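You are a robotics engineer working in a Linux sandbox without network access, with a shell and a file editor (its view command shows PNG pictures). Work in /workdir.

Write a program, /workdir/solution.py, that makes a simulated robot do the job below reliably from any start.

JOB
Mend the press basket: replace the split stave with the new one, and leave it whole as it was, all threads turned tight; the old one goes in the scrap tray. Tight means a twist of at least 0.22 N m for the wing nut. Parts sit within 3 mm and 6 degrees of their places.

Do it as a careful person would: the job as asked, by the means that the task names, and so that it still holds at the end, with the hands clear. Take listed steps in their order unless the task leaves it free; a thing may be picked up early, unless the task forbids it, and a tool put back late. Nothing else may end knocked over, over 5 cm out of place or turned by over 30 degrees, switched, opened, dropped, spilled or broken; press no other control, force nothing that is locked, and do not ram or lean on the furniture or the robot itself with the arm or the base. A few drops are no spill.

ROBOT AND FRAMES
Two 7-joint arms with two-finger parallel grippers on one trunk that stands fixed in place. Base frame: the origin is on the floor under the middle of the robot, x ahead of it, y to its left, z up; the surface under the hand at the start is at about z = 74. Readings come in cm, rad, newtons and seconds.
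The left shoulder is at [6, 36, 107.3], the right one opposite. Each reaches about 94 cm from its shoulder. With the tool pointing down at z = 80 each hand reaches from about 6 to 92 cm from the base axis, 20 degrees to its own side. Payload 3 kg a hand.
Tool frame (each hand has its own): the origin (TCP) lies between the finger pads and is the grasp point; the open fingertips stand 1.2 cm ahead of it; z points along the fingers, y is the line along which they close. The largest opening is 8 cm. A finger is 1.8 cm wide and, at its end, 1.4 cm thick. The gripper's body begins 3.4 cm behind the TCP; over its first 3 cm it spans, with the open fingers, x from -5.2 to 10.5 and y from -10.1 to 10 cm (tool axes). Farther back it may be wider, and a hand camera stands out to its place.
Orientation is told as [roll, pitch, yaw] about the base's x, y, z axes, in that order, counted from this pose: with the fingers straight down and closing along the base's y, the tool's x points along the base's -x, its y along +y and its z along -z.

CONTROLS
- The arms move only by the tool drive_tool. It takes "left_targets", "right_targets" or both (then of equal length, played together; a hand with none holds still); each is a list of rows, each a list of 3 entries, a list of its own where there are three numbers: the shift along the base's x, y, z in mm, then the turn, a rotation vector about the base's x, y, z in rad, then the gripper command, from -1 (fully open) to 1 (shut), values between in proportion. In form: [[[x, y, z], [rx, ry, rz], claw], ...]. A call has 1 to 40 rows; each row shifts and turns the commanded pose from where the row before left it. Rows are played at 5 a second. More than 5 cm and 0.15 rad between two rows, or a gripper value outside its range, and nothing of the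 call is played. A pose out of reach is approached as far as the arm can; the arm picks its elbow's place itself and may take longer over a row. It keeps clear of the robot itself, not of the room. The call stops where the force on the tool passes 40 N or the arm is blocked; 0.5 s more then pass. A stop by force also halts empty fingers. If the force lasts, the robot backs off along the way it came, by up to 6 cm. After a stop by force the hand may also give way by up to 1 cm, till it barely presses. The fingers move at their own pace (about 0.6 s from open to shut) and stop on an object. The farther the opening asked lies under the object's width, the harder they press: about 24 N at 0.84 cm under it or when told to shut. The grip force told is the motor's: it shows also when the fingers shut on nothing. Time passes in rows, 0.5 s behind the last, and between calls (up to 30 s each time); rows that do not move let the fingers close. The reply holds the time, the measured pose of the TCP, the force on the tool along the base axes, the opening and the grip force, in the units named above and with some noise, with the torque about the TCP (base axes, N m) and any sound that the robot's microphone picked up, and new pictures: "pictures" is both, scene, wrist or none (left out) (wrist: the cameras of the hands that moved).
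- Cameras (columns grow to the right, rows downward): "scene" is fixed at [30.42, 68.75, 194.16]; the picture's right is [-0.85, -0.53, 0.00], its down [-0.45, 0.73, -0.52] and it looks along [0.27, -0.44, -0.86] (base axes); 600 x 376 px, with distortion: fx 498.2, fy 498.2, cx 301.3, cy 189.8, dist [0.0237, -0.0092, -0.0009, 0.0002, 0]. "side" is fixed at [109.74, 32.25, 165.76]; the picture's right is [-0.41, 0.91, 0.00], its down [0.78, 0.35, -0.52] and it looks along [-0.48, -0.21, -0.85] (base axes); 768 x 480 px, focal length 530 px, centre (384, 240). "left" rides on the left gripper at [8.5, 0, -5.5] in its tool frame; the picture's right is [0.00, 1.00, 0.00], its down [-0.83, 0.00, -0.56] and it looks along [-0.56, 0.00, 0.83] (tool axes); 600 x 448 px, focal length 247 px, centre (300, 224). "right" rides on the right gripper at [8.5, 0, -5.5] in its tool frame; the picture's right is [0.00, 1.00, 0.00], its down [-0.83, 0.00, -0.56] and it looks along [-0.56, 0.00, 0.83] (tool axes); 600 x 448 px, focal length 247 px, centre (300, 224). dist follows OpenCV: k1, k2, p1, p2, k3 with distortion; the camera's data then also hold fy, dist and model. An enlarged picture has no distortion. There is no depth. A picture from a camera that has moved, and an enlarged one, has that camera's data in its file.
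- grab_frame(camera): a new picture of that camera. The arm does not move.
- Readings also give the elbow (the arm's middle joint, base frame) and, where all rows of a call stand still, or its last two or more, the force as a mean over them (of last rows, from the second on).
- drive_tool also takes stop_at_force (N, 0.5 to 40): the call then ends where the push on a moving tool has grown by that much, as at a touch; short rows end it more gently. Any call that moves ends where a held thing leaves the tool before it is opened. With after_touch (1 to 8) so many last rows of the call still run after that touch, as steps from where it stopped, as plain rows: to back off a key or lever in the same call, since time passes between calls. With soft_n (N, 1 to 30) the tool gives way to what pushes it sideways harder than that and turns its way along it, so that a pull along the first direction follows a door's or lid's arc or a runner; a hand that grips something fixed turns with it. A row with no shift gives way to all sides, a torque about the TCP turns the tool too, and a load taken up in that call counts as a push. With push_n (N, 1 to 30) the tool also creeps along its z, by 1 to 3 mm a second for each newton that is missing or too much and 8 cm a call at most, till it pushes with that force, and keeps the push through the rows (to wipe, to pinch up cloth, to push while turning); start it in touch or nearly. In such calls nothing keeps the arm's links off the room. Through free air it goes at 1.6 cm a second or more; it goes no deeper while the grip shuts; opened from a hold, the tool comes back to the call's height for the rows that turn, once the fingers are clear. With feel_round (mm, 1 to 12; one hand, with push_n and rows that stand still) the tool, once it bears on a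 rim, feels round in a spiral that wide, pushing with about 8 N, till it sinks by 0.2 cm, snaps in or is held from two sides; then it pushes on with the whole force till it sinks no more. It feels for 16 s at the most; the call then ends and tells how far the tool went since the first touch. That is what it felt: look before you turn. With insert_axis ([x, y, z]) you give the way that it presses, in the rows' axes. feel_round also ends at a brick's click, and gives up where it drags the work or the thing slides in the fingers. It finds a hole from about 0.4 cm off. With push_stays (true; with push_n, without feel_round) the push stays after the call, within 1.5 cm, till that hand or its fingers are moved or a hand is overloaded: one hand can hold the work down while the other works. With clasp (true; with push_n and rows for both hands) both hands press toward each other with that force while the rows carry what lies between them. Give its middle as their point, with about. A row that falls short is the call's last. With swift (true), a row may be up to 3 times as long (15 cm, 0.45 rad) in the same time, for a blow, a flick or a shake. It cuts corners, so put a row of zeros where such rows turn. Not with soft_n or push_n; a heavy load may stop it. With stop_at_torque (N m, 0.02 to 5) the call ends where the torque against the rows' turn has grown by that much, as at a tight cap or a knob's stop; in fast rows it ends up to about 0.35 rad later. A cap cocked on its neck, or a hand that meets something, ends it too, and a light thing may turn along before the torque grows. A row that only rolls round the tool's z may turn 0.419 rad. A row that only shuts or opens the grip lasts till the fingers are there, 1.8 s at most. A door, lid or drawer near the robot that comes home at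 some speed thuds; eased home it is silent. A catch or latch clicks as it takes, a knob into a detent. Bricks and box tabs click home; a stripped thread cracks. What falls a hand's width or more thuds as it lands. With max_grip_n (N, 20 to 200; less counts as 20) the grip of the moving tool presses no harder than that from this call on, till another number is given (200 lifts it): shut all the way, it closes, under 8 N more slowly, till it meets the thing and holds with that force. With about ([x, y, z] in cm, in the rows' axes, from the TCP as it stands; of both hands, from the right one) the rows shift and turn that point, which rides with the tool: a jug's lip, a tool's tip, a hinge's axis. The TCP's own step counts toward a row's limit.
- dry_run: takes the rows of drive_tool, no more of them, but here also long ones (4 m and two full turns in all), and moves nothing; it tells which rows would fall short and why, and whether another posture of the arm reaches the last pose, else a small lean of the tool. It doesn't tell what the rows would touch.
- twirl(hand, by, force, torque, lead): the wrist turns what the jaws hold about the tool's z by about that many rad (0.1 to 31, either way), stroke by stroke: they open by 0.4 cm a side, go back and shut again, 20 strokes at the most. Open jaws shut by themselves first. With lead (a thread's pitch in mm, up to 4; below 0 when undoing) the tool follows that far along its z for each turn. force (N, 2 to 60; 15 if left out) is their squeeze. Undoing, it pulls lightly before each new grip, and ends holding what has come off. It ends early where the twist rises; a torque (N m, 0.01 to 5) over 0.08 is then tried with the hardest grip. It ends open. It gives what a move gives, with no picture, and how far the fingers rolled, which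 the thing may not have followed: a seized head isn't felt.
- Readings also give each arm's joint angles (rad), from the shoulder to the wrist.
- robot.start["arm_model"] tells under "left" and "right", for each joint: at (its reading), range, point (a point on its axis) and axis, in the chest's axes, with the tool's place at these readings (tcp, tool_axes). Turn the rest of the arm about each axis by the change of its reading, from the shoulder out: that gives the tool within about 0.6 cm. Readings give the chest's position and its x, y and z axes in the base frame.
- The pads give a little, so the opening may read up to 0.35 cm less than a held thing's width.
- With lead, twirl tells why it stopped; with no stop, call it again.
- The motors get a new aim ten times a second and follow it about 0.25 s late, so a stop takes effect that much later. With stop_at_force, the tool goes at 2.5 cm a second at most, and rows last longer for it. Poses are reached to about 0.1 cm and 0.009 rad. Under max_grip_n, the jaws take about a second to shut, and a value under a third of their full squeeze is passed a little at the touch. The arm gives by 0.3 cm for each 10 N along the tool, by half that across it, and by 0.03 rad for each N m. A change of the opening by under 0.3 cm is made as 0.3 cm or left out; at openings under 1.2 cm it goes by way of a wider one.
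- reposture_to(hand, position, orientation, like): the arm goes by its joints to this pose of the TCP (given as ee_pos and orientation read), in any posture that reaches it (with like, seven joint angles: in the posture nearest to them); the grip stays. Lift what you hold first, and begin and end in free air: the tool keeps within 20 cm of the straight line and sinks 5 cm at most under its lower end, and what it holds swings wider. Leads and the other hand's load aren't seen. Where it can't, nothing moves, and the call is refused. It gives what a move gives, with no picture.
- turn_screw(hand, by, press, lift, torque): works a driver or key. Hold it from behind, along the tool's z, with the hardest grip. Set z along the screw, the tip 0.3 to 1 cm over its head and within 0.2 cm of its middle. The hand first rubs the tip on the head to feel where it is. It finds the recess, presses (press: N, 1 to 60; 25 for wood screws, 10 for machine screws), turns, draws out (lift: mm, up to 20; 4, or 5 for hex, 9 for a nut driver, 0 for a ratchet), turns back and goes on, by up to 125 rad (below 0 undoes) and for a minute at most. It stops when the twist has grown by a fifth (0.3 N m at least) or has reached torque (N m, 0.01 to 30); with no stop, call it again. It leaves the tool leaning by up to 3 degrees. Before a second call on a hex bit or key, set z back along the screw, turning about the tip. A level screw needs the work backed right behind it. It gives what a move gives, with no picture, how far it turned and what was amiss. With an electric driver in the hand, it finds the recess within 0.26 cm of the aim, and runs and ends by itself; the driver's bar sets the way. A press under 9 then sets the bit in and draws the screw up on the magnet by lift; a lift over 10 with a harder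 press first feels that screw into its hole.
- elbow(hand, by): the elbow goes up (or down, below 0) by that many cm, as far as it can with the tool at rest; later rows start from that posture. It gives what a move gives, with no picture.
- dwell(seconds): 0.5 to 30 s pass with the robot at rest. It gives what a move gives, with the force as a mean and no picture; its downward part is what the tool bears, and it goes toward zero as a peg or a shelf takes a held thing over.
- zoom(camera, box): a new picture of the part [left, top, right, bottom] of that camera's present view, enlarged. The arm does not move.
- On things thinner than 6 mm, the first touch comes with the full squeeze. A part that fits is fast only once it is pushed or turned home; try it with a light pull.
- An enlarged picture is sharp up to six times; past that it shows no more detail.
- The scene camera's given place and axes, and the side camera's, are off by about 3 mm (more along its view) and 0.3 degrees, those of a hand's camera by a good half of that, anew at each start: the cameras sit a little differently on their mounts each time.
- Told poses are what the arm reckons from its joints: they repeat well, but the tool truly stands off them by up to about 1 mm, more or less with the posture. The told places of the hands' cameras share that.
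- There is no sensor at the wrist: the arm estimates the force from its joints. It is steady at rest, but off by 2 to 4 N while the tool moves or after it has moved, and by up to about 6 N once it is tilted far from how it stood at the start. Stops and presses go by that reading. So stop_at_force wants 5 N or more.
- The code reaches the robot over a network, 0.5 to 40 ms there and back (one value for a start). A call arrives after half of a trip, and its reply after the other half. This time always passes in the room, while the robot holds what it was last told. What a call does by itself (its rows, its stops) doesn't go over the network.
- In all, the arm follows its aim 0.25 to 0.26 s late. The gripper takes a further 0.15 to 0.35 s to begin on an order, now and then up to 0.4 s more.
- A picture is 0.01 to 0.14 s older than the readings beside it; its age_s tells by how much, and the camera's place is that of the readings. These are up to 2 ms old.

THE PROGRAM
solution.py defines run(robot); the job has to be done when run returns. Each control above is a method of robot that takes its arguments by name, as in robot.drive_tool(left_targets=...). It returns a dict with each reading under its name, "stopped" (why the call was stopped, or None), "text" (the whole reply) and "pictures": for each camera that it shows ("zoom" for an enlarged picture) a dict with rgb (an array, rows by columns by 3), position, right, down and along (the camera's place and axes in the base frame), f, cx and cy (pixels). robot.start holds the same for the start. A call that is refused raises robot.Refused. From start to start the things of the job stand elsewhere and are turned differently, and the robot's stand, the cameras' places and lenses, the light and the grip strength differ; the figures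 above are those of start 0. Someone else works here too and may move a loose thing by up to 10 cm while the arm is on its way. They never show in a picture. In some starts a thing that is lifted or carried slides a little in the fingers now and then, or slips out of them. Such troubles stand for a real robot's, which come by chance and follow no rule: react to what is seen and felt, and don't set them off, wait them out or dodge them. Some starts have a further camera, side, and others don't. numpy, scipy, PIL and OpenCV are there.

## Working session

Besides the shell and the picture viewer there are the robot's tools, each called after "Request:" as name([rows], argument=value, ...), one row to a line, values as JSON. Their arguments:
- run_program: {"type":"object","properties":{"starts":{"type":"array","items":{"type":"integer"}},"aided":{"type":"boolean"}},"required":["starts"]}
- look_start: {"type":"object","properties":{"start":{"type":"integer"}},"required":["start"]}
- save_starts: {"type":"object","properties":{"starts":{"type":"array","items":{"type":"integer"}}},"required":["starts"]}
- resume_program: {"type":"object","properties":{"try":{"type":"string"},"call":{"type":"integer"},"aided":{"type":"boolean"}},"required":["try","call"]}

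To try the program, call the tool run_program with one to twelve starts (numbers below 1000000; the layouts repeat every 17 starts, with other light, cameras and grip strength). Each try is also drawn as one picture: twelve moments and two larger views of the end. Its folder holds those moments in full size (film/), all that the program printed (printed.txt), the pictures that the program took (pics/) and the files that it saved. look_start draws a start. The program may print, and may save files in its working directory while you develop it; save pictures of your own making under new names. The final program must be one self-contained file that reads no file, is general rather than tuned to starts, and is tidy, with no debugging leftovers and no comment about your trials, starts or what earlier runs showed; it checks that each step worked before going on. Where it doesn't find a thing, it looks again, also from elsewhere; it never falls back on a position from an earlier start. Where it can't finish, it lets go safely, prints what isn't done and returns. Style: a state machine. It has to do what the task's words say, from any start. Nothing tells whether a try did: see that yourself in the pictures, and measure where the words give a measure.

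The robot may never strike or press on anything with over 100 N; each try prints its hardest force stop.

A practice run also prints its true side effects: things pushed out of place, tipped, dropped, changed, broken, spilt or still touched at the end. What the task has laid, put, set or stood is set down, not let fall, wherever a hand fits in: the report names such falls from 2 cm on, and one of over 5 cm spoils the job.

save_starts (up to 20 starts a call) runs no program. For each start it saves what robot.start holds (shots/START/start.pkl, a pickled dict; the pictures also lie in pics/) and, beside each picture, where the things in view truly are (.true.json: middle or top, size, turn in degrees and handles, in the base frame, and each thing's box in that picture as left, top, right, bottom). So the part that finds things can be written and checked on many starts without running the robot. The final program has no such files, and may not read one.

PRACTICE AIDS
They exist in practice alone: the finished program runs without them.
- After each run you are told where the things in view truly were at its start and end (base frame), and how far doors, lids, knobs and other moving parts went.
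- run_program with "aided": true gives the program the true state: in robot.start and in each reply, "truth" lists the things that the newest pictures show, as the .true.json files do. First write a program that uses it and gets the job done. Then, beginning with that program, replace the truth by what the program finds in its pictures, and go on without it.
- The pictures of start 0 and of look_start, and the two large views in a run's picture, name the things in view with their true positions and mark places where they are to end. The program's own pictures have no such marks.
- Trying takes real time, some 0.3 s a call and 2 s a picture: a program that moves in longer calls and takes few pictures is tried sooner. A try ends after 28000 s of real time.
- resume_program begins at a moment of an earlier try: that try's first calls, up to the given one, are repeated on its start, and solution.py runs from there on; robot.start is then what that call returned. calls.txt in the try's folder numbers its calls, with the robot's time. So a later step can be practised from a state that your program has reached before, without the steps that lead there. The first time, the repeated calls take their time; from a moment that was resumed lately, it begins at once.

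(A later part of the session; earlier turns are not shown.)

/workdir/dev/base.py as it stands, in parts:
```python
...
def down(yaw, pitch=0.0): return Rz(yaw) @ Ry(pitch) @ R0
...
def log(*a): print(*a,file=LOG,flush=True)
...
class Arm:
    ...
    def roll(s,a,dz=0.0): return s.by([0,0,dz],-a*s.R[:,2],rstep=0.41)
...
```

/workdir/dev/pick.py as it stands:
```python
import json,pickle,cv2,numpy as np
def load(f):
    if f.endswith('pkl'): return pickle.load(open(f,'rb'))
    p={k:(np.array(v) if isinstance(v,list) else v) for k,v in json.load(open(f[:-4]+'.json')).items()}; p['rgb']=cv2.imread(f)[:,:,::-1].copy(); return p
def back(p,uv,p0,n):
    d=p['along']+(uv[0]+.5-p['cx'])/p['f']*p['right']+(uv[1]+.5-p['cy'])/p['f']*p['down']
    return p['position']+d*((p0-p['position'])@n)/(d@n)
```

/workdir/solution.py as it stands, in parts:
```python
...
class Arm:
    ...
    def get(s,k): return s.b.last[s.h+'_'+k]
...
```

```bash
mkdir -p /workdir/src; cd /workdir; cat > src/10_geometry.py <<'E'
import math
from collections import namedtuple

import cv2
import numpy as np
from scipy import ndimage
from scipy.spatial import ConvexHull
from scipy.spatial.transform import Rotation

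# --------------------------------------------------------------------------------------
# Poses (cm, rad)
# --------------------------------------------------------------------------------------
PI = math.pi
X, Y, Z = np.eye(3)
TOOL_DOWN = np.diag([-1.0, 1.0, -1.0])


def turn(vector):
    return Rotation.from_rotvec(np.asarray(vector, float)).as_matrix()


def turn_vector(matrix):
    return Rotation.from_matrix(matrix).as_rotvec()


def wrap(angle, period=2 * PI):
    return (angle + period / 2) % period - period / 2


def flat(angle):
    return np.array([math.cos(angle), math.sin(angle), 0.0])


def bearing(vector):
    return math.atan2(vector[1], vector[0])


def length(vector):
    return float(np.linalg.norm(vector))


def pointing(yaw, pitch=0.0):
    """Tool axes with the fingers down; a positive pitch swings the camera to look down."""
    return turn(yaw * Z) @ turn(pitch * Y) @ TOOL_DOWN


class Pose:
    def __init__(self, p=(0, 0, 0), R=None):
        self.p = np.array(p, float)
        self.R = np.eye(3) if R is None else np.array(R, float)

    def __mul__(self, other):
        return Pose(self(other.p), self.R @ other.R)

    def __call__(self, points):
        return np.asarray(points, float) @ self.R.T + self.p

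    def inverse(self):
        return Pose(-self.R.T @ self.p, self.R.T)

    def shifted(self, shift):
        return Pose(self.p + shift, self.R)

    def nudged(self, step):
        """Shifted along and turned about its own axes."""
        return self * Pose(step[:3], turn(step[3:]))

    @property
    def yaw(self):
        return bearing(self.R[:, 0])

    @property
    def tilt(self):
        return math.acos(float(np.clip(self.R[2, 2], -1, 1)))


def upright(p, yaw):
    return Pose(p, turn(yaw * Z))


E
cat > src/20_shapes.py <<'E'
# --------------------------------------------------------------------------------------
# Shapes: unions of convex solids, with points sampled along their edges
# --------------------------------------------------------------------------------------
Edges = namedtuple("Edges", "point along face_a face_b sharp")


class Shape:
    def __init__(self, solids, spacing, colour=None, marks=()):
        """marks: (closed outline, normal) pairs, further edges that lie on a face."""
        self.solids = [np.asarray(s, float) for s in solids]
        self.colour = colour
        hulls = [ConvexHull(s) for s in self.solids]
        self.planes = [np.unique(h.equations.round(6), axis=0) for h in hulls]
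        rows = []
        for solid, hull in zip(self.solids, hulls):
            for i, (corners, others) in enumerate(zip(hull.simplices, hull.neighbors)):
                for k, j in enumerate(others):
                    a, b = hull.equations[i, :3], hull.equations[j, :3]
                    if j > i and a @ b < 0.9999:
                        rows += self.sample(*solid[np.delete(corners, k)], a, b, a @ b < 0.9, spacing)
        edges = Edges(*map(np.array, zip(*rows))) if rows else None
        rows = [r for r, real in zip(rows, self.exposed(edges)) if real] if rows else []
        for outline, normal in marks:
            for start, end in zip(outline, np.roll(outline, -1, 0)):
                rows += self.sample(start, end, normal, normal, True, spacing)
        self.edges = Edges(*map(np.array, zip(*rows)))

    @staticmethod
    def sample(start, end, face_a, face_b, sharp, spacing):
        span = end - start
        count = max(1, round(length(span) / spacing))
        return [(start + span * (i + 0.5) / count, span / length(span), face_a, face_b, sharp)
                for i in range(count)]

    def contains(self, points):
        return np.any([(points @ p[:, :3].T + p[:, 3]).max(-1) < 1e-4 for p in self.planes], 0)

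    def exposed(self, edges):
        """False for the edges that are buried, or are flat seams between two solids."""
        angles = (np.arange(48) + 0.37)[:, None, None] * PI / 24
        around = np.cos(angles) * edges.face_a + np.sin(angles) * np.cross(edges.along, edges.face_a)
        filled = self.contains(edges.point + 0.01 * around).sum(0)
        return np.where(edges.sharp, (filled < 46) & (abs(filled - 24) > 1), filled <= 24)

    def hides(self, points, eye):
        """Which points (own frame) lie behind a solid, seen from the eye."""
        rays = eye - points
        reach = np.linalg.norm(rays, axis=1)
        rays = rays / reach[:, None]
        hidden = np.zeros(len(points), bool)
        for planes in self.planes:
            depth = points @ planes[:, :3].T + planes[:, 3] + 0.004
            rate = rays @ planes[:, :3].T
            at = -depth / np.where(abs(rate) < 1e-9, 1e-9, rate)
            enter = np.where(rate < -1e-9, at, 0).max(1)
            leave = np.where(rate >= -1e-9, at, np.inf).min(1)
            hidden |= np.minimum(leave, reach) > np.maximum(enter, 0.02)
        return hidden


def circle(radius, z, sides=32, centre=(0, 0), phase=0.0):
    angles = phase + np.arange(sides) * 2 * PI / sides
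    return np.stack([centre[0] + radius * np.cos(angles), centre[1] + radius * np.sin(angles),
                     np.full(sides, float(z))], 1)


def decagon(apothem, z):
    return circle(apothem / math.cos(PI / 10), z, 10)


def rectangle(half_x, half_y, z, centre=(0, 0)):
    return np.array([[centre[0] + a * half_x, centre[1] + b * half_y, z]
                     for a, b in ((-1, -1), (1, -1), (1, 1), (-1, 1))], float)


def block(half_x, half_y, low, high, centre=(0, 0)):
    return np.vstack([rectangle(half_x, half_y, z, centre) for z in (low, high)])


def ring(outlines):
    """The convex segments of a ring, from the outlines through its section's corners."""
    stack = np.array(outlines)
    return [np.vstack([stack[:, i - 1], stack[:, i]]) for i in range(stack.shape[1])]


E
cat > src/40_fit.py <<'E'
# --------------------------------------------------------------------------------------
# Fitting a shape's edges to pictures
# --------------------------------------------------------------------------------------
Fit = namedtuple("Fit", "pose support count mount")
Trace = namedtuple("Trace", "point normal target strength")
UPRIGHT = (1.0, 1.0, 0.0, 0.0, 0.0, 0.3)
FREE = (1.0, 1.0, 1.0, 0.2, 0.2, 0.3)


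def visible_edges(view, eye, shape, pose, blockers):
    """Edge points of the shape that the view shows, with their normals in the picture."""
    edges = shape.edges
    local_eye = pose.inverse()(eye.p)
    sight = local_eye - edges.point
    sight /= np.linalg.norm(sight, axis=1)[:, None]
    a, b = (sight * edges.face_a).sum(1), (sight * edges.face_b).sum(1)
    outline = a * b < 0
    index = np.flatnonzero(outline | (edges.sharp & (np.minimum(a, b) > 0.12)))
    world = pose(edges.point[index])
    index = index[view.shows(world, eye, margin=3)]
    index = index[~shape.hides(edges.point[index], local_eye)]
    for other, other_pose in blockers:
        inverse = other_pose.inverse()
        index = index[~other.hides(inverse(pose(edges.point[index])), inverse(eye.p))]
    point = edges.point[index]
    pixel = view.project(pose(point), eye)
    tangent = view.project(pose(point + 0.05 * edges.along[index]), eye) - pixel
    tangent /= np.linalg.norm(tangent, axis=1)[:, None] + 1e-9
    normal = tangent[:, ::-1] * [1, -1]
    outward = view.project(pose(point + 0.05 * (edges.face_a + edges.face_b)[index]), eye) - pixel
    normal *= np.where((normal * outward).sum(1) < 0, -1, 1)[:, None]
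    return point, pixel, normal, outline[index]


def trace_edges(view, eye, shape, pose, blockers, reach):
    """For each visible edge point, the picture's best few edges within reach (px) across it."""
    point, pixel, normal, outline = visible_edges(view, eye, shape, pose, blockers)
    if len(point) < 3:
        return None
    steps = np.arange(-reach - 4, reach + 5)
    line = pixel[:, None] + steps[None, :, None] * normal[:, None]
    tangent = normal[:, None, ::-1] * [1, -1]
    profile = np.mean([sample(view.image, line + s * tangent) for s in (-2, 0, 2)], 0)
    slope = np.linalg.norm(profile[:, 2:] - profile[:, :-2], axis=2) / (profile[:, 1:-1].mean(2) + 40)
    before, here, after = slope[:, 2:-4], slope[:, 3:-3], slope[:, 4:-2]
    strength = np.where((here >= before) & (here > after), here ** 2 / (here ** 2 + 0.08 ** 2), 0)
    if shape.colour:
        member = sample(view.colour(shape.colour), line)
        inner, outer = member[:, 1:-7], member[:, 7:-1]
        strength *= 0.1 + 0.9 * np.where(outline[:, None], inner, np.maximum(inner, outer))
    offset = steps[4:-4] + np.clip(0.5 * (before - after) / np.minimum(before - 2 * here + after, -1e-6), -0.5, 0.5)
    best = np.argsort(-strength, axis=1)[:, :4]
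    target = (pixel * normal).sum(1)[:, None] + np.take_along_axis(offset, best, 1)
    return Trace(point, normal, target, np.take_along_axis(strength, best, 1))


def linearise(view, eye, pose, trace, width):
    """Misses (px), their weights, and how they change with the pose and the camera's mount."""
    seen = eye.inverse()(pose(trace.point))
    miss = trace.target - (view.project(pose(trace.point), eye) * trace.normal).sum(1)[:, None]
    weight = trace.strength * np.exp(-0.5 * (miss / width) ** 2)
    total = weight.sum(1)
    gradient = np.column_stack([trace.normal, -(trace.normal * seen[:, :2]).sum(1) / seen[:, 2]])
    gradient *= view.focal / seen[:, 2:]
    local = gradient @ eye.R.T @ pose.R
    jacobian = np.hstack([local, np.cross(trace.point, local), -gradient, -np.cross(seen, gradient)])
    return (weight * miss).sum(1) / (total + 1e-9), total / (total + 0.15), jacobian, weight.max(1)


def fit_shape(views, shape, pose, slack=UPRIGHT, reach=0.5, blockers=(), mount_slack=(0,) * 6):
    """Moves the pose until the shape's edges lie on the pictures' edges.

    slack tells how far (cm, rad) the pose may move along and about its own axes, mount_slack the
    same for the camera on the hand; reach (cm) is how far off the edges may be at first.
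    """
    slack = np.array(list(slack) + list(mount_slack), float)
    moved = np.zeros(12)
    matches = np.zeros(0)
    for share in (1.0, 0.4, 0.15):
        traces = []
        for view in views:
            eye = view.eye.nudged(moved[6:])
            pixels = int(np.clip(share * reach * view.focal / length(pose.p - eye.p), 3, 60))
            trace = trace_edges(view, eye, shape, pose, list(blockers) + view.blockers, pixels)
            if trace:
                traces.append((view, trace, pixels))
        if not traces:
            return Fit(pose, 0.0, 0, np.zeros(6))
        for narrowing in (0.6, 0.6, 0.45, 0.33, 0.25, 0.2):
            matrix, vector = np.eye(12), -moved / np.where(slack > 0, slack, 1)
            matches = []
            for view, trace, pixels in traces:
                width = max(0.9, narrowing * pixels)
                miss, weight, jacobian, match = linearise(view, view.eye.nudged(moved[6:]), pose, trace, width)
                jacobian = jacobian * slack
                weight = weight * 0.3 / width ** 2
                matrix += jacobian.T @ (jacobian * weight[:, None])
                vector += jacobian.T @ (weight * miss)
                matches.append(match)
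            step = np.linalg.solve(matrix, vector) * slack
            pose = pose.nudged(step[:6])
            moved += step
    matches = np.concatenate(matches)
    return Fit(pose, float(np.minimum(matches / 0.5, 1).mean()), len(matches), moved[6:])


E
cat > src/35_view.py <<'E'
# --------------------------------------------------------------------------------------
# Pictures
# --------------------------------------------------------------------------------------
def sample(image, pixels):
    grid = np.asarray(pixels - 0.5, np.float32)
    return cv2.remap(image, grid[..., 0], grid[..., 1], cv2.INTER_LINEAR, borderMode=cv2.BORDER_REPLICATE)


def ramp(value, zero, one):
    return np.clip((value - zero) / (one - zero), 0, 1).astype(np.float32)


class View:
    def __init__(self, picture, mount=np.zeros(6), balance=np.ones(3), blockers=()):
        axes = np.stack([picture["right"], picture["down"], picture["along"]], 1)
        self.told = Pose(picture["position"], Rotation.from_matrix(axes).as_matrix())
        self.eye = self.told.nudged(mount)
        self.focal = float(picture["f"])
        self.centre = np.array([picture["cx"], picture["cy"]], float)
        self.image = cv2.GaussianBlur(picture["rgb"].astype(np.float32), (0, 0), 0.7) * np.float32(balance)
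        self.size = np.array(self.image.shape[1::-1])
        self.blockers = list(blockers)
        self.maps = {}

    def project(self, points, eye=None):
        seen = (eye or self.eye).inverse()(points)
        return self.centre + self.focal * seen[..., :2] / np.maximum(seen[..., 2:], 0.5)

    def shows(self, points, eye=None, margin=0):
        pixel = self.project(points, eye)
        ahead = (eye or self.eye).inverse()(points)[..., 2] > 1
        return ahead & np.all((pixel > margin) & (pixel < self.size - margin), -1)

    def on_level(self, pixels, z):
        """Where the pixels' rays meet the level plane at z."""
        slopes = (np.asarray(pixels, float) - self.centre) / self.focal
        rays = np.concatenate([slopes, np.ones_like(slopes[..., :1])], -1) @ self.eye.R.T
        return self.eye.p + rays * (z - self.eye.p[2]) / np.minimum(rays[..., 2:], -1e-3)

    def colour(self, name):
        """How well each pixel fits the named colour, from 0 to 1."""
        if name not in self.maps:
            r, g, b = cv2.split(self.image + 4)
            self.maps[name] = COLOURS[name](np.log(r / g), np.log(g / b), g)
        return self.maps[name]


COLOURS = {
    "red": lambda rg, gb, g: ramp(rg, 0.6, 0.85) * ramp(gb, 0.7, 0.45),
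    "brass": lambda rg, gb, g: ramp(gb, 0.65, 0.95),
}

E
cat > dev/dims.py <<'E'
import sys; sys.path.insert(0,'dev')
from pick import load
for f in ('10_geometry','20_shapes','35_view','40_fit'): exec(open(f'src/{f}.py').read())
def draw(view,items,eye=None):
    im=np.clip(view.image,0,255).astype('u1')[:,:,::-1].copy()
    for shape,pose,bl in items:
        pt,px,n,o=visible_edges(view,eye or view.eye,shape,pose,list(bl)+view.blockers)
        for q,oo in zip(px,o): cv2.circle(im,(int((q[0]-.5)*16),int((q[1]-.5)*16)),14,(0,255,0) if oo else (255,255,0),-1,cv2.LINE_AA,4)
    return im
def tile(ims,n,out='dev/t.png',sc=1):
    ims=[cv2.resize(i,None,fx=sc,fy=sc,interpolation=cv2.INTER_AREA) for i in ims]
    while len(ims)%n: ims.append(ims[0]*0)
    cv2.imwrite(out,np.vstack([np.hstack(ims[i:i+n]) for i in range(0,len(ims),n)]))
def fit_dims(build,par,free,groups,mount,spacing,colour,mslack=(.2,.2,.2,.004,.004,.004),rounds=(0.25,0.15,0.1,0.06,0.04)):
    """groups: list of [views,pose,slack,blockers]; joint GN over dims, poses and the mount (per-view offsets of 0.4 mm allowed)"""
    par=dict(par); nv=sum(len(g[0]) for g in groups); off=np.zeros((nv,3))
    for reach in rounds:
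        so,mk=build(par); sh=Shape(so,spacing,colour,mk)
        def verts(p):
            so,mk=build(p); return np.vstack(list(so)+[m[0] for m in mk])
        V=verts(par); dV=[(verts({**par,k:par[k]+1e-3})-V)/1e-3 for k in free]
        N=len(free)+6+6*len(groups)+3*nv; H=np.zeros((N,N)); b=np.zeros(N); sup=[]; vi=0
        for gi,(views,pose,slack,bl) in enumerate(groups):
            for v in views:
                eye=v.told.nudged(mount).shifted(off[vi]); px=int(np.clip(reach*v.focal/length(pose.p-eye.p),3,40))
                t=trace_edges(v,eye,sh,pose,list(bl)+v.blockers,px); w0=max(1,.4*px)
                miss,w,J,m=linearise(v,eye,pose,t,w0); sup.append(round(float(np.minimum(m/.5,1).mean()),2))
                D=np.zeros((len(miss),N))
                for i,P in enumerate(t.point):
                    e=np.argmin(np.linalg.norm(sh.edges.point-P,axis=1)); al=sh.edges.along[e]
                    s=(V-P)@al; d=np.linalg.norm(V-P-s[:,None]*al,axis=1)<1e-4
                    a=np.flatnonzero(d&(s<0)); c=np.flatnonzero(d&(s>0)); a=a[np.argmax(s[a])]; c=c[np.argmin(s[c])]; f=-s[a]/(s[c]-s[a])
                    D[i,:len(free)]=[J[i,:3]@((1-f)*x[a]+f*x[c]) for x in dV]
                k=len(free); D[:,k:k+6]=J[:,6:]; D[:,k+6+6*gi:k+12+6*gi]=J[:,:6]; o=k+6+6*len(groups)+3*vi; D[:,o:o+3]=J[:,6:9]@eye.R.T
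                w=w/w0**2*.3; H+=D.T@(D*w[:,None]); b+=D.T@(w*miss); vi+=1
        s=np.array([.1]*len(free)+list(mslack)+[x for g in groups for x in g[2]]+[.02]*(3*nv))+1e-9
        cur=np.zeros(N); cur[len(free):len(free)+6]=mount*(np.array(mslack)>0); cur[-3*nv:]=off.ravel()
        d=np.linalg.solve(H+np.diag(1/s**2),b-cur/s**2); k=len(free)
        for i,n in enumerate(free): par[n]+=d[i]
        mount=mount+d[k:k+6]; off+=d[-3*nv:].reshape(-1,3)
        for gi,g in enumerate(groups): g[1]=g[1].nudged(d[k+6+6*gi:k+12+6*gi])
    print({k:round(float(v),3) for k,v in par.items()}); print('mount',mount.round(4),'support',sup,'off',abs(off).max().round(3))
    for g in groups: print('  pose',g[1].p.round(3),round(math.degrees(g[1].yaw),2),round(math.degrees(g[1].tilt),2))
    ims=[]; vi=0; so,mk=build(par); sh=Shape(so,spacing,colour,mk)
    for g in groups:
        for v in g[0]: ims.append(draw(v,[(sh,g[1],g[3])],v.told.nudged(mount).shifted(off[vi]))); vi+=1
    return par,mount,ims,sh
E
cat > dev/d1.py <<'E'
exec(open('dev/dims.py').read())
def nut(p):
    w=[(p['x%d'%i],p['z%d'%i]) for i in range(8)]
    so=[np.vstack([circle(p['r'],z) for z in (0,p['h'])])]+[np.array([[s*x,y*p['t'],z] for x,z in w for y in (-1,1)]) for s in (-1,1)]
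    return so,[(circle(p['bore'],p['h'],16),Z)]
par=dict(r=.9,h=1.2,t=.23,bore=.43)
for i,(x,z) in enumerate([(.72,.2),(1.26,.33),(2.1,1.2),(2.1,2.1),(1.8,2.4),(1.18,2.33),(.72,1.22),(.72,.7)]): par['x%d'%i]=x; par['z%d'%i]=z
vs=[View(load(f'runs/003_start7/pics/{n:03d}_zoom.png')) for n in (5,8,12,16)]
pose=upright([62.8,18.7,85.4],math.radians(-95))
so,mk=nut(par); f=fit_shape(vs,Shape(so,.12,'brass',mk),pose,(.3,.3,0,0,0,.1),.4,mount_slack=(.2,.2,.2,.004,.004,.004)); print(f.support,f.mount,f.pose.p)
def nut(p):
    w=[(p['x%d'%i],p['z%d'%i]) for i in range(7)]
    so=[np.vstack([circle(p['r'],z) for z in (0,p['h'])])]+[np.array([[s*x,y*p['t'],z] for x,z in w for y in (-1,1)]) for s in (-1,1)]
    return so,[(circle(p['bore'],p['h'],16),Z)]
p,m,ims,sh=fit_dims(nut,par,[k for k in par if k not in('x7','z7','x0')],[[vs,f.pose,(.3,.3,0,0,0,.1),[]]],f.mount,.12,'brass',rounds=(.1,.1,.06,.06,.04,.04))
def hoop(p):
    so=ring([decagon(p['o'],0),decagon(p['o'],p['h']),decagon(p['i'],p['h']),decagon(p['i'],0)])
    so+=[block((p['e']-6.9)/2,p['w'],p['h']-p['t'],p['h'],(s*(p['e']+6.9)/2,0)) for s in (-1,1)]
    return so,[(circle(p['hole'],p['h'],16,(s*p['rod'],0)),Z) for s in (-1,1)]
par=dict(o=6.95,i=4.6,h=1.6,e=9.7,w=1.1,t=.55,hole=.61,rod=8.6)
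R7='runs/007_start7/'
g=[[[View(load(f'runs/002_start7/pics/{n:03d}_zoom.png')) for n in (10,13,16,19)],upright([62.02,10.13,83.8],math.radians(-95)),(.3,.3,0,0,0,.1),[]],
   [[View(load(R7+n)) for n in ('pic_027_hoop.pkl','pic_029_hoopat.pkl')],upright([62.0,10.1,83.8],math.radians(-96)),(.3,.3,0,0,0,.1),[]],
   [[View(load(R7+n)) for n in ('pic_009_rod.pkl','pic_011_rod.pkl')],upright([62.0,10.15,83.8],math.radians(-95)),(.3,.3,0,0,0,.1),[]],
   [[View(load(R7+n)) for n in ('pic_050_hooptable.pkl',)],upright([67.7,57.5,74],math.radians(-95)),(.3,.3,0,0,0,.1),[]]]
p,m,ims2,sh=fit_dims(hoop,par,list(par),g,m,.3,'red')
tile(ims[:3]+ims2[:2]+ims2[5:6]+ims2[6:],3,sc=.85)
E
time python3 dev/d1.py
```

```text
0.7208435287578518 [-0.08364764  0.08168862  0.17539945  0.00985345 -0.00069381 -0.00206286] [62.88719313 18.64893438 85.4       ]
{'r': 0.913, 'h': 1.205, 't': 0.225, 'bore': 0.431, 'x0': 0.72, 'z0': 0.191, 'x1': 1.219, 'z1': 0.298, 'x2': 2.115, 'z2': 1.202, 'x3': 2.124, 'z3': 2.114, 'x4': 1.821, 'z4': 2.417, 'x5': 1.21, 'z5': 2.316, 'x6': 0.715, 'z6': 1.222, 'x7': 0.72, 'z7': 0.7}
mount [-0.099  -0.0377  0.0008  0.0033 -0.0004 -0.0016] support [0.9, 0.94, 0.65, 0.94] off 0.013
  pose [62.882 18.641 85.4  ] -95.36 0.0
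{'o': 6.982, 'i': 4.677, 'h': 1.559, 'e': 9.754, 'w': 1.109, 't': 0.58, 'hole': 0.566, 'rod': 8.586}
mount [-0.1479 -0.0207  0.1307  0.0011  0.0012 -0.0012] support [0.73, 0.84, 0.84, 0.84, 0.93, 0.63, 0.62, 0.5, 0.92] off 0.066
  pose [62.097  9.975 83.8  ] -95.41 0.0
  pose [62.072 10.028 83.8  ] -95.45 0.0
  pose [62.089 10.072 83.8  ] -95.67 0.0
  pose [67.801 57.38  74.   ] -95.21 0.0
real	0m2.923s
user	0m4.410s
sys	0m0.159s
```

View /workdir/dev/t.png

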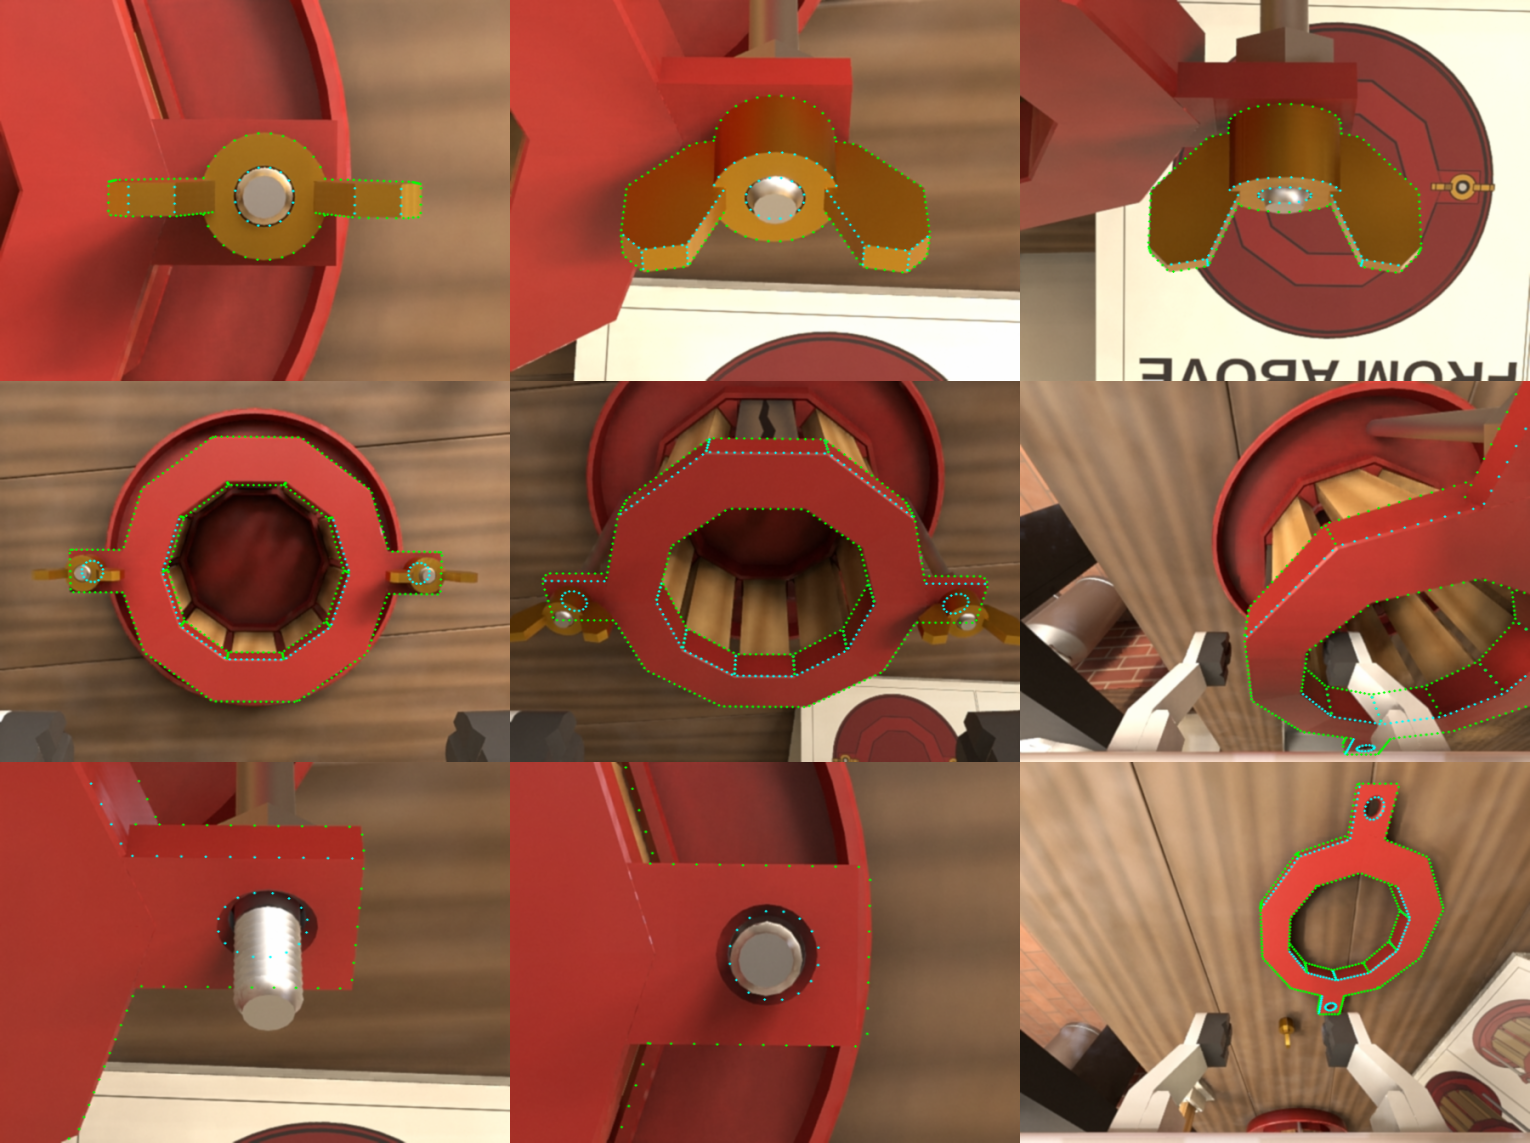

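```bash
cd /workdir
cat > src/50_arm.py <<'E'
# --------------------------------------------------------------------------------------
# Arms
# --------------------------------------------------------------------------------------
class Trouble(Exception):
    """A step did not work out."""


class Blocked(Trouble):
    """The arm met something, or could not get to its pose."""


class Slipped(Trouble):
    """The held thing left the fingers."""


def twist_of(R):
    x, y, z, w = Rotation.from_matrix(R @ TOOL_DOWN).as_quat()
    return 2 * math.atan2(z, w)


class Link:
    """The robot, with its newest readings."""

    def __init__(self, robot):
        self.robot = robot
        self.readings = robot.start

    def call(self, control, **arguments):
        try:
            reply = getattr(self.robot, control)(**arguments)
        except self.robot.Refused as refusal:
            raise Blocked(f"{control} was refused: {refusal}") from refusal
        if "left_ee_pos" in reply:
            self.readings = reply
        return reply


class Arm:
    """Collects rows for one hand and plays them."""
    WRIST_HEIGHT, WRIST_OFFSET, WRIST_REACH = 20.7, 8.8, 71.9
    CAMERA = Pose((8.5, 0, -5.5), np.array([[0, -0.827, -0.562], [1, 0, 0], [0, -0.562, 0.827]]))

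    def __init__(self, link, side):
        self.link, self.side = link, side
        start = link.robot.start
        model = start["arm_model"][side]
        self.shoulder = np.array(start["chest position"]) + np.array(model["point"][1]) @ np.array(start["chest axes"])
        self.roll_middle = float(np.mean(model["range"][6]))
        self.roll_sign = -np.sign(np.dot(model["axis"][6], model["tool_axes"][2]))
        self.goal = self.pose
        self.claw = -1.0
        self.rows = []
        self.holding = False

    def read(self, name):
        return self.link.readings[f"{self.side}_{name}"]

    @property
    def pose(self):
        return Pose(self.read("ee_pos"), Rotation.from_euler("xyz", self.read("orientation")).as_matrix() @ TOOL_DOWN)

    @property
    def force(self):
        return np.array(self.read("force"), float)

    @property
    def twist(self):
        return float(self.read("torque")[2])

    @property
    def width(self):
        return float(self.read("grip_width"))

    def heading(self, point):
        return bearing(point - self.shoulder)

    def spare_reach(self, pose):
        """How many cm the arm has left when the tool is at this pose."""
        axis = pose.R[:, 2]
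        span = pose.p - self.WRIST_HEIGHT * axis - self.shoulder
        along = span @ axis
        return self.WRIST_REACH - math.hypot(along, length(span - along * axis) - self.WRIST_OFFSET)

    def wrist_turn(self, pose):
        """How far the last joint would stand from the middle of its range at this pose."""
        return wrap(self.roll_sign * (twist_of(pose.R) - self.heading(pose.p)) - self.roll_middle)

    def step(self, shift=(0, 0, 0), rotation=(0, 0, 0), pace=4.0, turn_pace=0.14):
        shift, rotation = np.array(shift, float), np.array(rotation, float)
        count = max(1, math.ceil(max(length(shift) / pace, length(rotation) / turn_pace) - 1e-9))
        self.rows += [[(10 * shift / count).tolist(), (rotation / count).tolist(), self.claw]] * count
        self.goal = Pose(self.goal.p + shift, turn(rotation) @ self.goal.R)
        return self

    def roll(self, angle, rise=0.0, turn_pace=0.41):
        """Turns about the tool's axis, anticlockwise as seen from the wrist."""
        return self.step(rise * Z, -angle * self.goal.R[:, 2], turn_pace=turn_pace)

    def rest(self, rows=1):
        for _ in range(rows):
            self.step()
        return self

    def jaws(self, width):
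        self.claw = float(np.clip(1 - width / 4, -1, 1))
        return self.rest()

    def move(self, pose, pace=4.0):
        """A straight line to the pose, turning the way round that the wrist allows."""
        start = self.goal
        swing = (self.roll_sign * (self.wrist_turn(pose) - self.wrist_turn(start))
                 + wrap(self.heading(pose.p) - self.heading(start.p)))
        lean = turn_vector(turn(-swing * Z) @ pose.R @ start.R.T)
        count = max(1, math.ceil(max(length(pose.p - start.p) / pace, math.hypot(swing, length(lean)) / 0.135)))
        for share in np.arange(1, count + 1) / count:
            R = turn(share * swing * Z) @ turn(share * lean) @ start.R
            self.step((pose.p - start.p) / count, turn_vector(R @ self.goal.R.T), 4.9, 0.149)
        return self

    def play(self, **options):
        """Plays the collected rows; tells whether a stop cut them short."""
        rows, self.rows = self.rows, []
        for first in range(0, len(rows), 40):
            reply = self.link.call("drive_tool", **{f"{self.side}_targets": rows[first:first + 40]}, **options)
            if reply["stopped"]:
                self.goal = self.pose
                return True
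        return False

    def strayed(self, shift=0.3, angle=0.03):
        return length(self.pose.p - self.goal.p) > shift or length(turn_vector(self.pose.R @ self.goal.R.T)) > angle


E
cat > dev/devlog.py <<'E'
import pickle, time
LOG=open('log.txt','w')
def log(*a): print(*a,file=LOG,flush=True)
_call=Link.call
def _logged(self,control,**k):
    r=_call(self,control,**k); self.n=getattr(self,'n',0)+1
    if 'truth' in r: self.truth=r['truth']
    if 'left_ee_pos' in r:
        hs=[h for h in('left','right') if h+'_targets' in k or k.get('hand')==h] or ['left']
        for h in hs:
            g=lambda n:r[h+'_'+n]
            extra=[l for l in r['text'].split('\n') if not l.startswith(('left_','right_','chest','time_s','stopped in'))]
            log('#%d'%self.n,h[0],'t',r['time_s'],g('ee_pos'),g('orientation'),'F',g('force'),'T',g('torque')[2],'w',g('grip_width'),'q7',g('joint angles')[6],{a:b for a,b in k.items() if 'targets' not in a} or '',(r['stopped'] or '')[:110],extra or '')
    return r
Link.call=_logged
def things(r,name): return [x for x in (r['truth'] if isinstance(r,dict) else r.truth) if x['name']==name]
def tr(r,*names):
    for n in names: log('    ',n,[(t['centre'],t['yaw'],t['tilt']) for t in things(r,n)])
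def snap(a,P,k,tag,*names):
    eye=a.pose*Arm.CAMERA; s=eye.inverse()(np.array(P,float)); u,v=np.array([300,224])+247.3*s[:2]/s[2]; w,hh=600/k,448/k
    u=min(max(u,w/2),600-w/2); v=min(max(v,hh/2),448-hh/2)
    r=a.link.call('zoom',camera=a.side,box=[int(round(x)) for x in (u-w/2,v-hh/2,u+w/2,v+hh/2)]) if k>1 else a.link.call('grab_frame',camera=a.side)
    pic=dict(list(r['pictures'].values())[0]); pic.update(tag=tag,tcp=a.pose.p,R=a.pose.R,width=a.width,hand=a.side,truth=r.get('truth'))
    pickle.dump(pic,open('pic_%03d_%s.pkl'%(a.link.n,tag),'wb')); tr(r,*names)
E
cat > dev/e7.py <<'E'
def run(robot):
    k=Link(robot); k.truth=robot.start['truth']; L=Arm(k,'left'); R=Arm(k,'right')
    pan=things(k,'juice pan')[0]; c=np.array(pan['centre'])*[1,1,0]; yaw=math.radians(pan['yaw']+90)
    new=things(k,'new stave')[0]; tray=things(k,'basket scrap')[0]; nuts=things(k,'wing nut')
    lay=[round(x) for x in c[:2]]
    var={(70,13):'A',(44,3):'B',(65,11):'C',(68,12):'D',(79,18):'E',(72,3):'F',(74,-4):'G',(62,10):'H',(71,18):'I'}.get(tuple(lay),'-'); log('variant',var,lay)
    L.move(Pose((42,26,116),pointing(0,.1))).play(); R.move(Pose((42,-26,116),pointing(0,.1))).play()
    snap(L,c,1,'surveyL'); snap(R,c,1,'surveyR'); snap(L,c+80*Z,2.5,'surveyzoom')
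    R.move(Pose((36,-45,112),pointing(0))).play()
    h=L.heading(c)
    L.move(Pose(c+102*Z,pointing(h))).move(Pose(c+94*Z,pointing(h+0.785))).rest().play(); snap(L,c+85*Z,1.5,'cal','juice pan')
    for i in range(2):
        L.roll(-PI/2).rest().play(); snap(L,c+85*Z,1.5,'cal')
    def nut_test():
        n=np.array(max(nuts,key=lambda t:L.spare_reach(Pose(t['centre'],pointing(0))))['centre'])
        y=min([yaw,yaw+PI],key=lambda y:abs(L.wrist_turn(Pose(n,pointing(y)))))
        L.jaws(5.4).move(Pose((n[0],n[1],91),pointing(y))).rest().play(); snap(L,n,4,'nut','wing nut')
        L.step(-3.7*Z).rest().play(); snap(L,n,2.5,'nutat')
        L.jaws(0).rest(2).play()
        if var in 'AB':
            for i in range(6): L.roll(0.04).rest(2).play()
            L.roll(0.3).rest(2).play()
            if var=='B': L.step(-0.5*Z,pace=.2).rest(2).play()
            L.roll(-0.3).rest(2).play()
            for i in range(16):
                L.roll(-0.04 if i<10 else -0.08).rest(2).play()
                if i%4==3: snap(L,n,2.5,'tight','wing nut','juice pan')
        else:
            L.roll(1.2,0.024).rest(2).play()
            if var!='C': L.step(-0.4*Z,pace=.2).rest(2).play()
            if var=='E':
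                k.call('twirl',hand='left',by=2.0,force=40,torque=0.35,lead=1.25); L.goal=L.pose
            else:
                L.roll(-2.0,-0.04,turn_pace={'C':.05,'D':.39,'F':.1}[var]).play(stop_at_torque=0.3)
                L.rest(3).play()
            snap(L,n,2.5,'tight','wing nut','juice pan')
            if var!='E':
                for i in range(3): L.roll(-0.04).rest(2).play()
        L.jaws(5.6).step(12*Z).play()
    if var in 'ABCDEF': nut_test()
    else: L.step(6*Z).play()
    s=np.array(new['centre'])*[1,1,0]; sy=math.radians(new['yaw'])
    L.move(Pose(s+100*Z,pointing(L.heading(s)))).rest().play(); snap(L,s+79*Z,3,'new','new stave')
    y=min([sy,sy+PI],key=lambda y:abs(L.wrist_turn(Pose(s,pointing(y)))))
    L.jaws(3.4).move(Pose(s+90*Z,pointing(y))).rest().play(); snap(L,s+80*Z,2.5,'newabove','new stave')
    if var not in 'GHI': return
    L.step(-6.7*Z).rest().jaws(0).rest(2).play(); snap(L,s+80*Z,1.8,'newgrip','new stave')
    L.step(2.5*Z,pace=.6).rest(2).play(); snap(L,s+80*Z,1.8,'newlift','new stave')
    L.step(14*Z).rest().play(); snap(L,L.pose.p-4*Z,1.8,'newheld','new stave')
    t=np.array(tray['top']); ty=math.radians(tray['yaw']); d=flat(ty); d*=np.sign(d@(t-L.shoulder))
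    if var=='G': t=np.array([60,45,74.0]); d=flat(0.3)
    foot=t+4.5*d; y=bearing(d)+PI
    def at(lean,tilt,lift=0):
        ax=math.sin(lean)*d-math.cos(lean)*Z
        return Pose(foot+Z*(1.2*math.sin(lean)+lift)-8.5*ax,pointing(y,tilt))
    log('spare',L.spare_reach(at(.7,.7)),L.spare_reach(at(1.45,.3)),L.wrist_turn(at(.7,.7)))
    L.move(Pose((*at(.7,.7).p[:2],100),pointing(y,.7)))
    r=k.call('dry_run',left_targets=L.rows[:40]); log(r['text'][:600],{a:b for a,b in r.items() if a not in('text','truth')})
    L.play(); L.goal=L.pose; L.move(at(.7,.7,1.5)).rest().play(); snap(L,t,1,'layabove','new stave')
    L.step(-2.5*Z,pace=.25).play(stop_at_force=5)
    for a,b in ((.85,.7),(1.0,.6),(1.15,.5),(1.3,.4),(1.45,.3)):
        L.move(at(a,b),pace=.5).rest(2).play(); snap(L,t,1,'lay','new stave'); log(things(k,'basket scrap'))
    L.jaws(3).rest(2).step(15*Z).play(); snap(L,t,1.5,'laid','new stave')
    try:
        k.call('drive_tool',left_targets=[[[20,0,10],(0.4*L.goal.R[:,2]).tolist(),L.claw]]); log('roll with shift ok')
    except Blocked as e: log(e)
E
cat src/10_geometry.py src/50_arm.py dev/devlog.py dev/e7.py > solution.py
```

```text
(no output)
```

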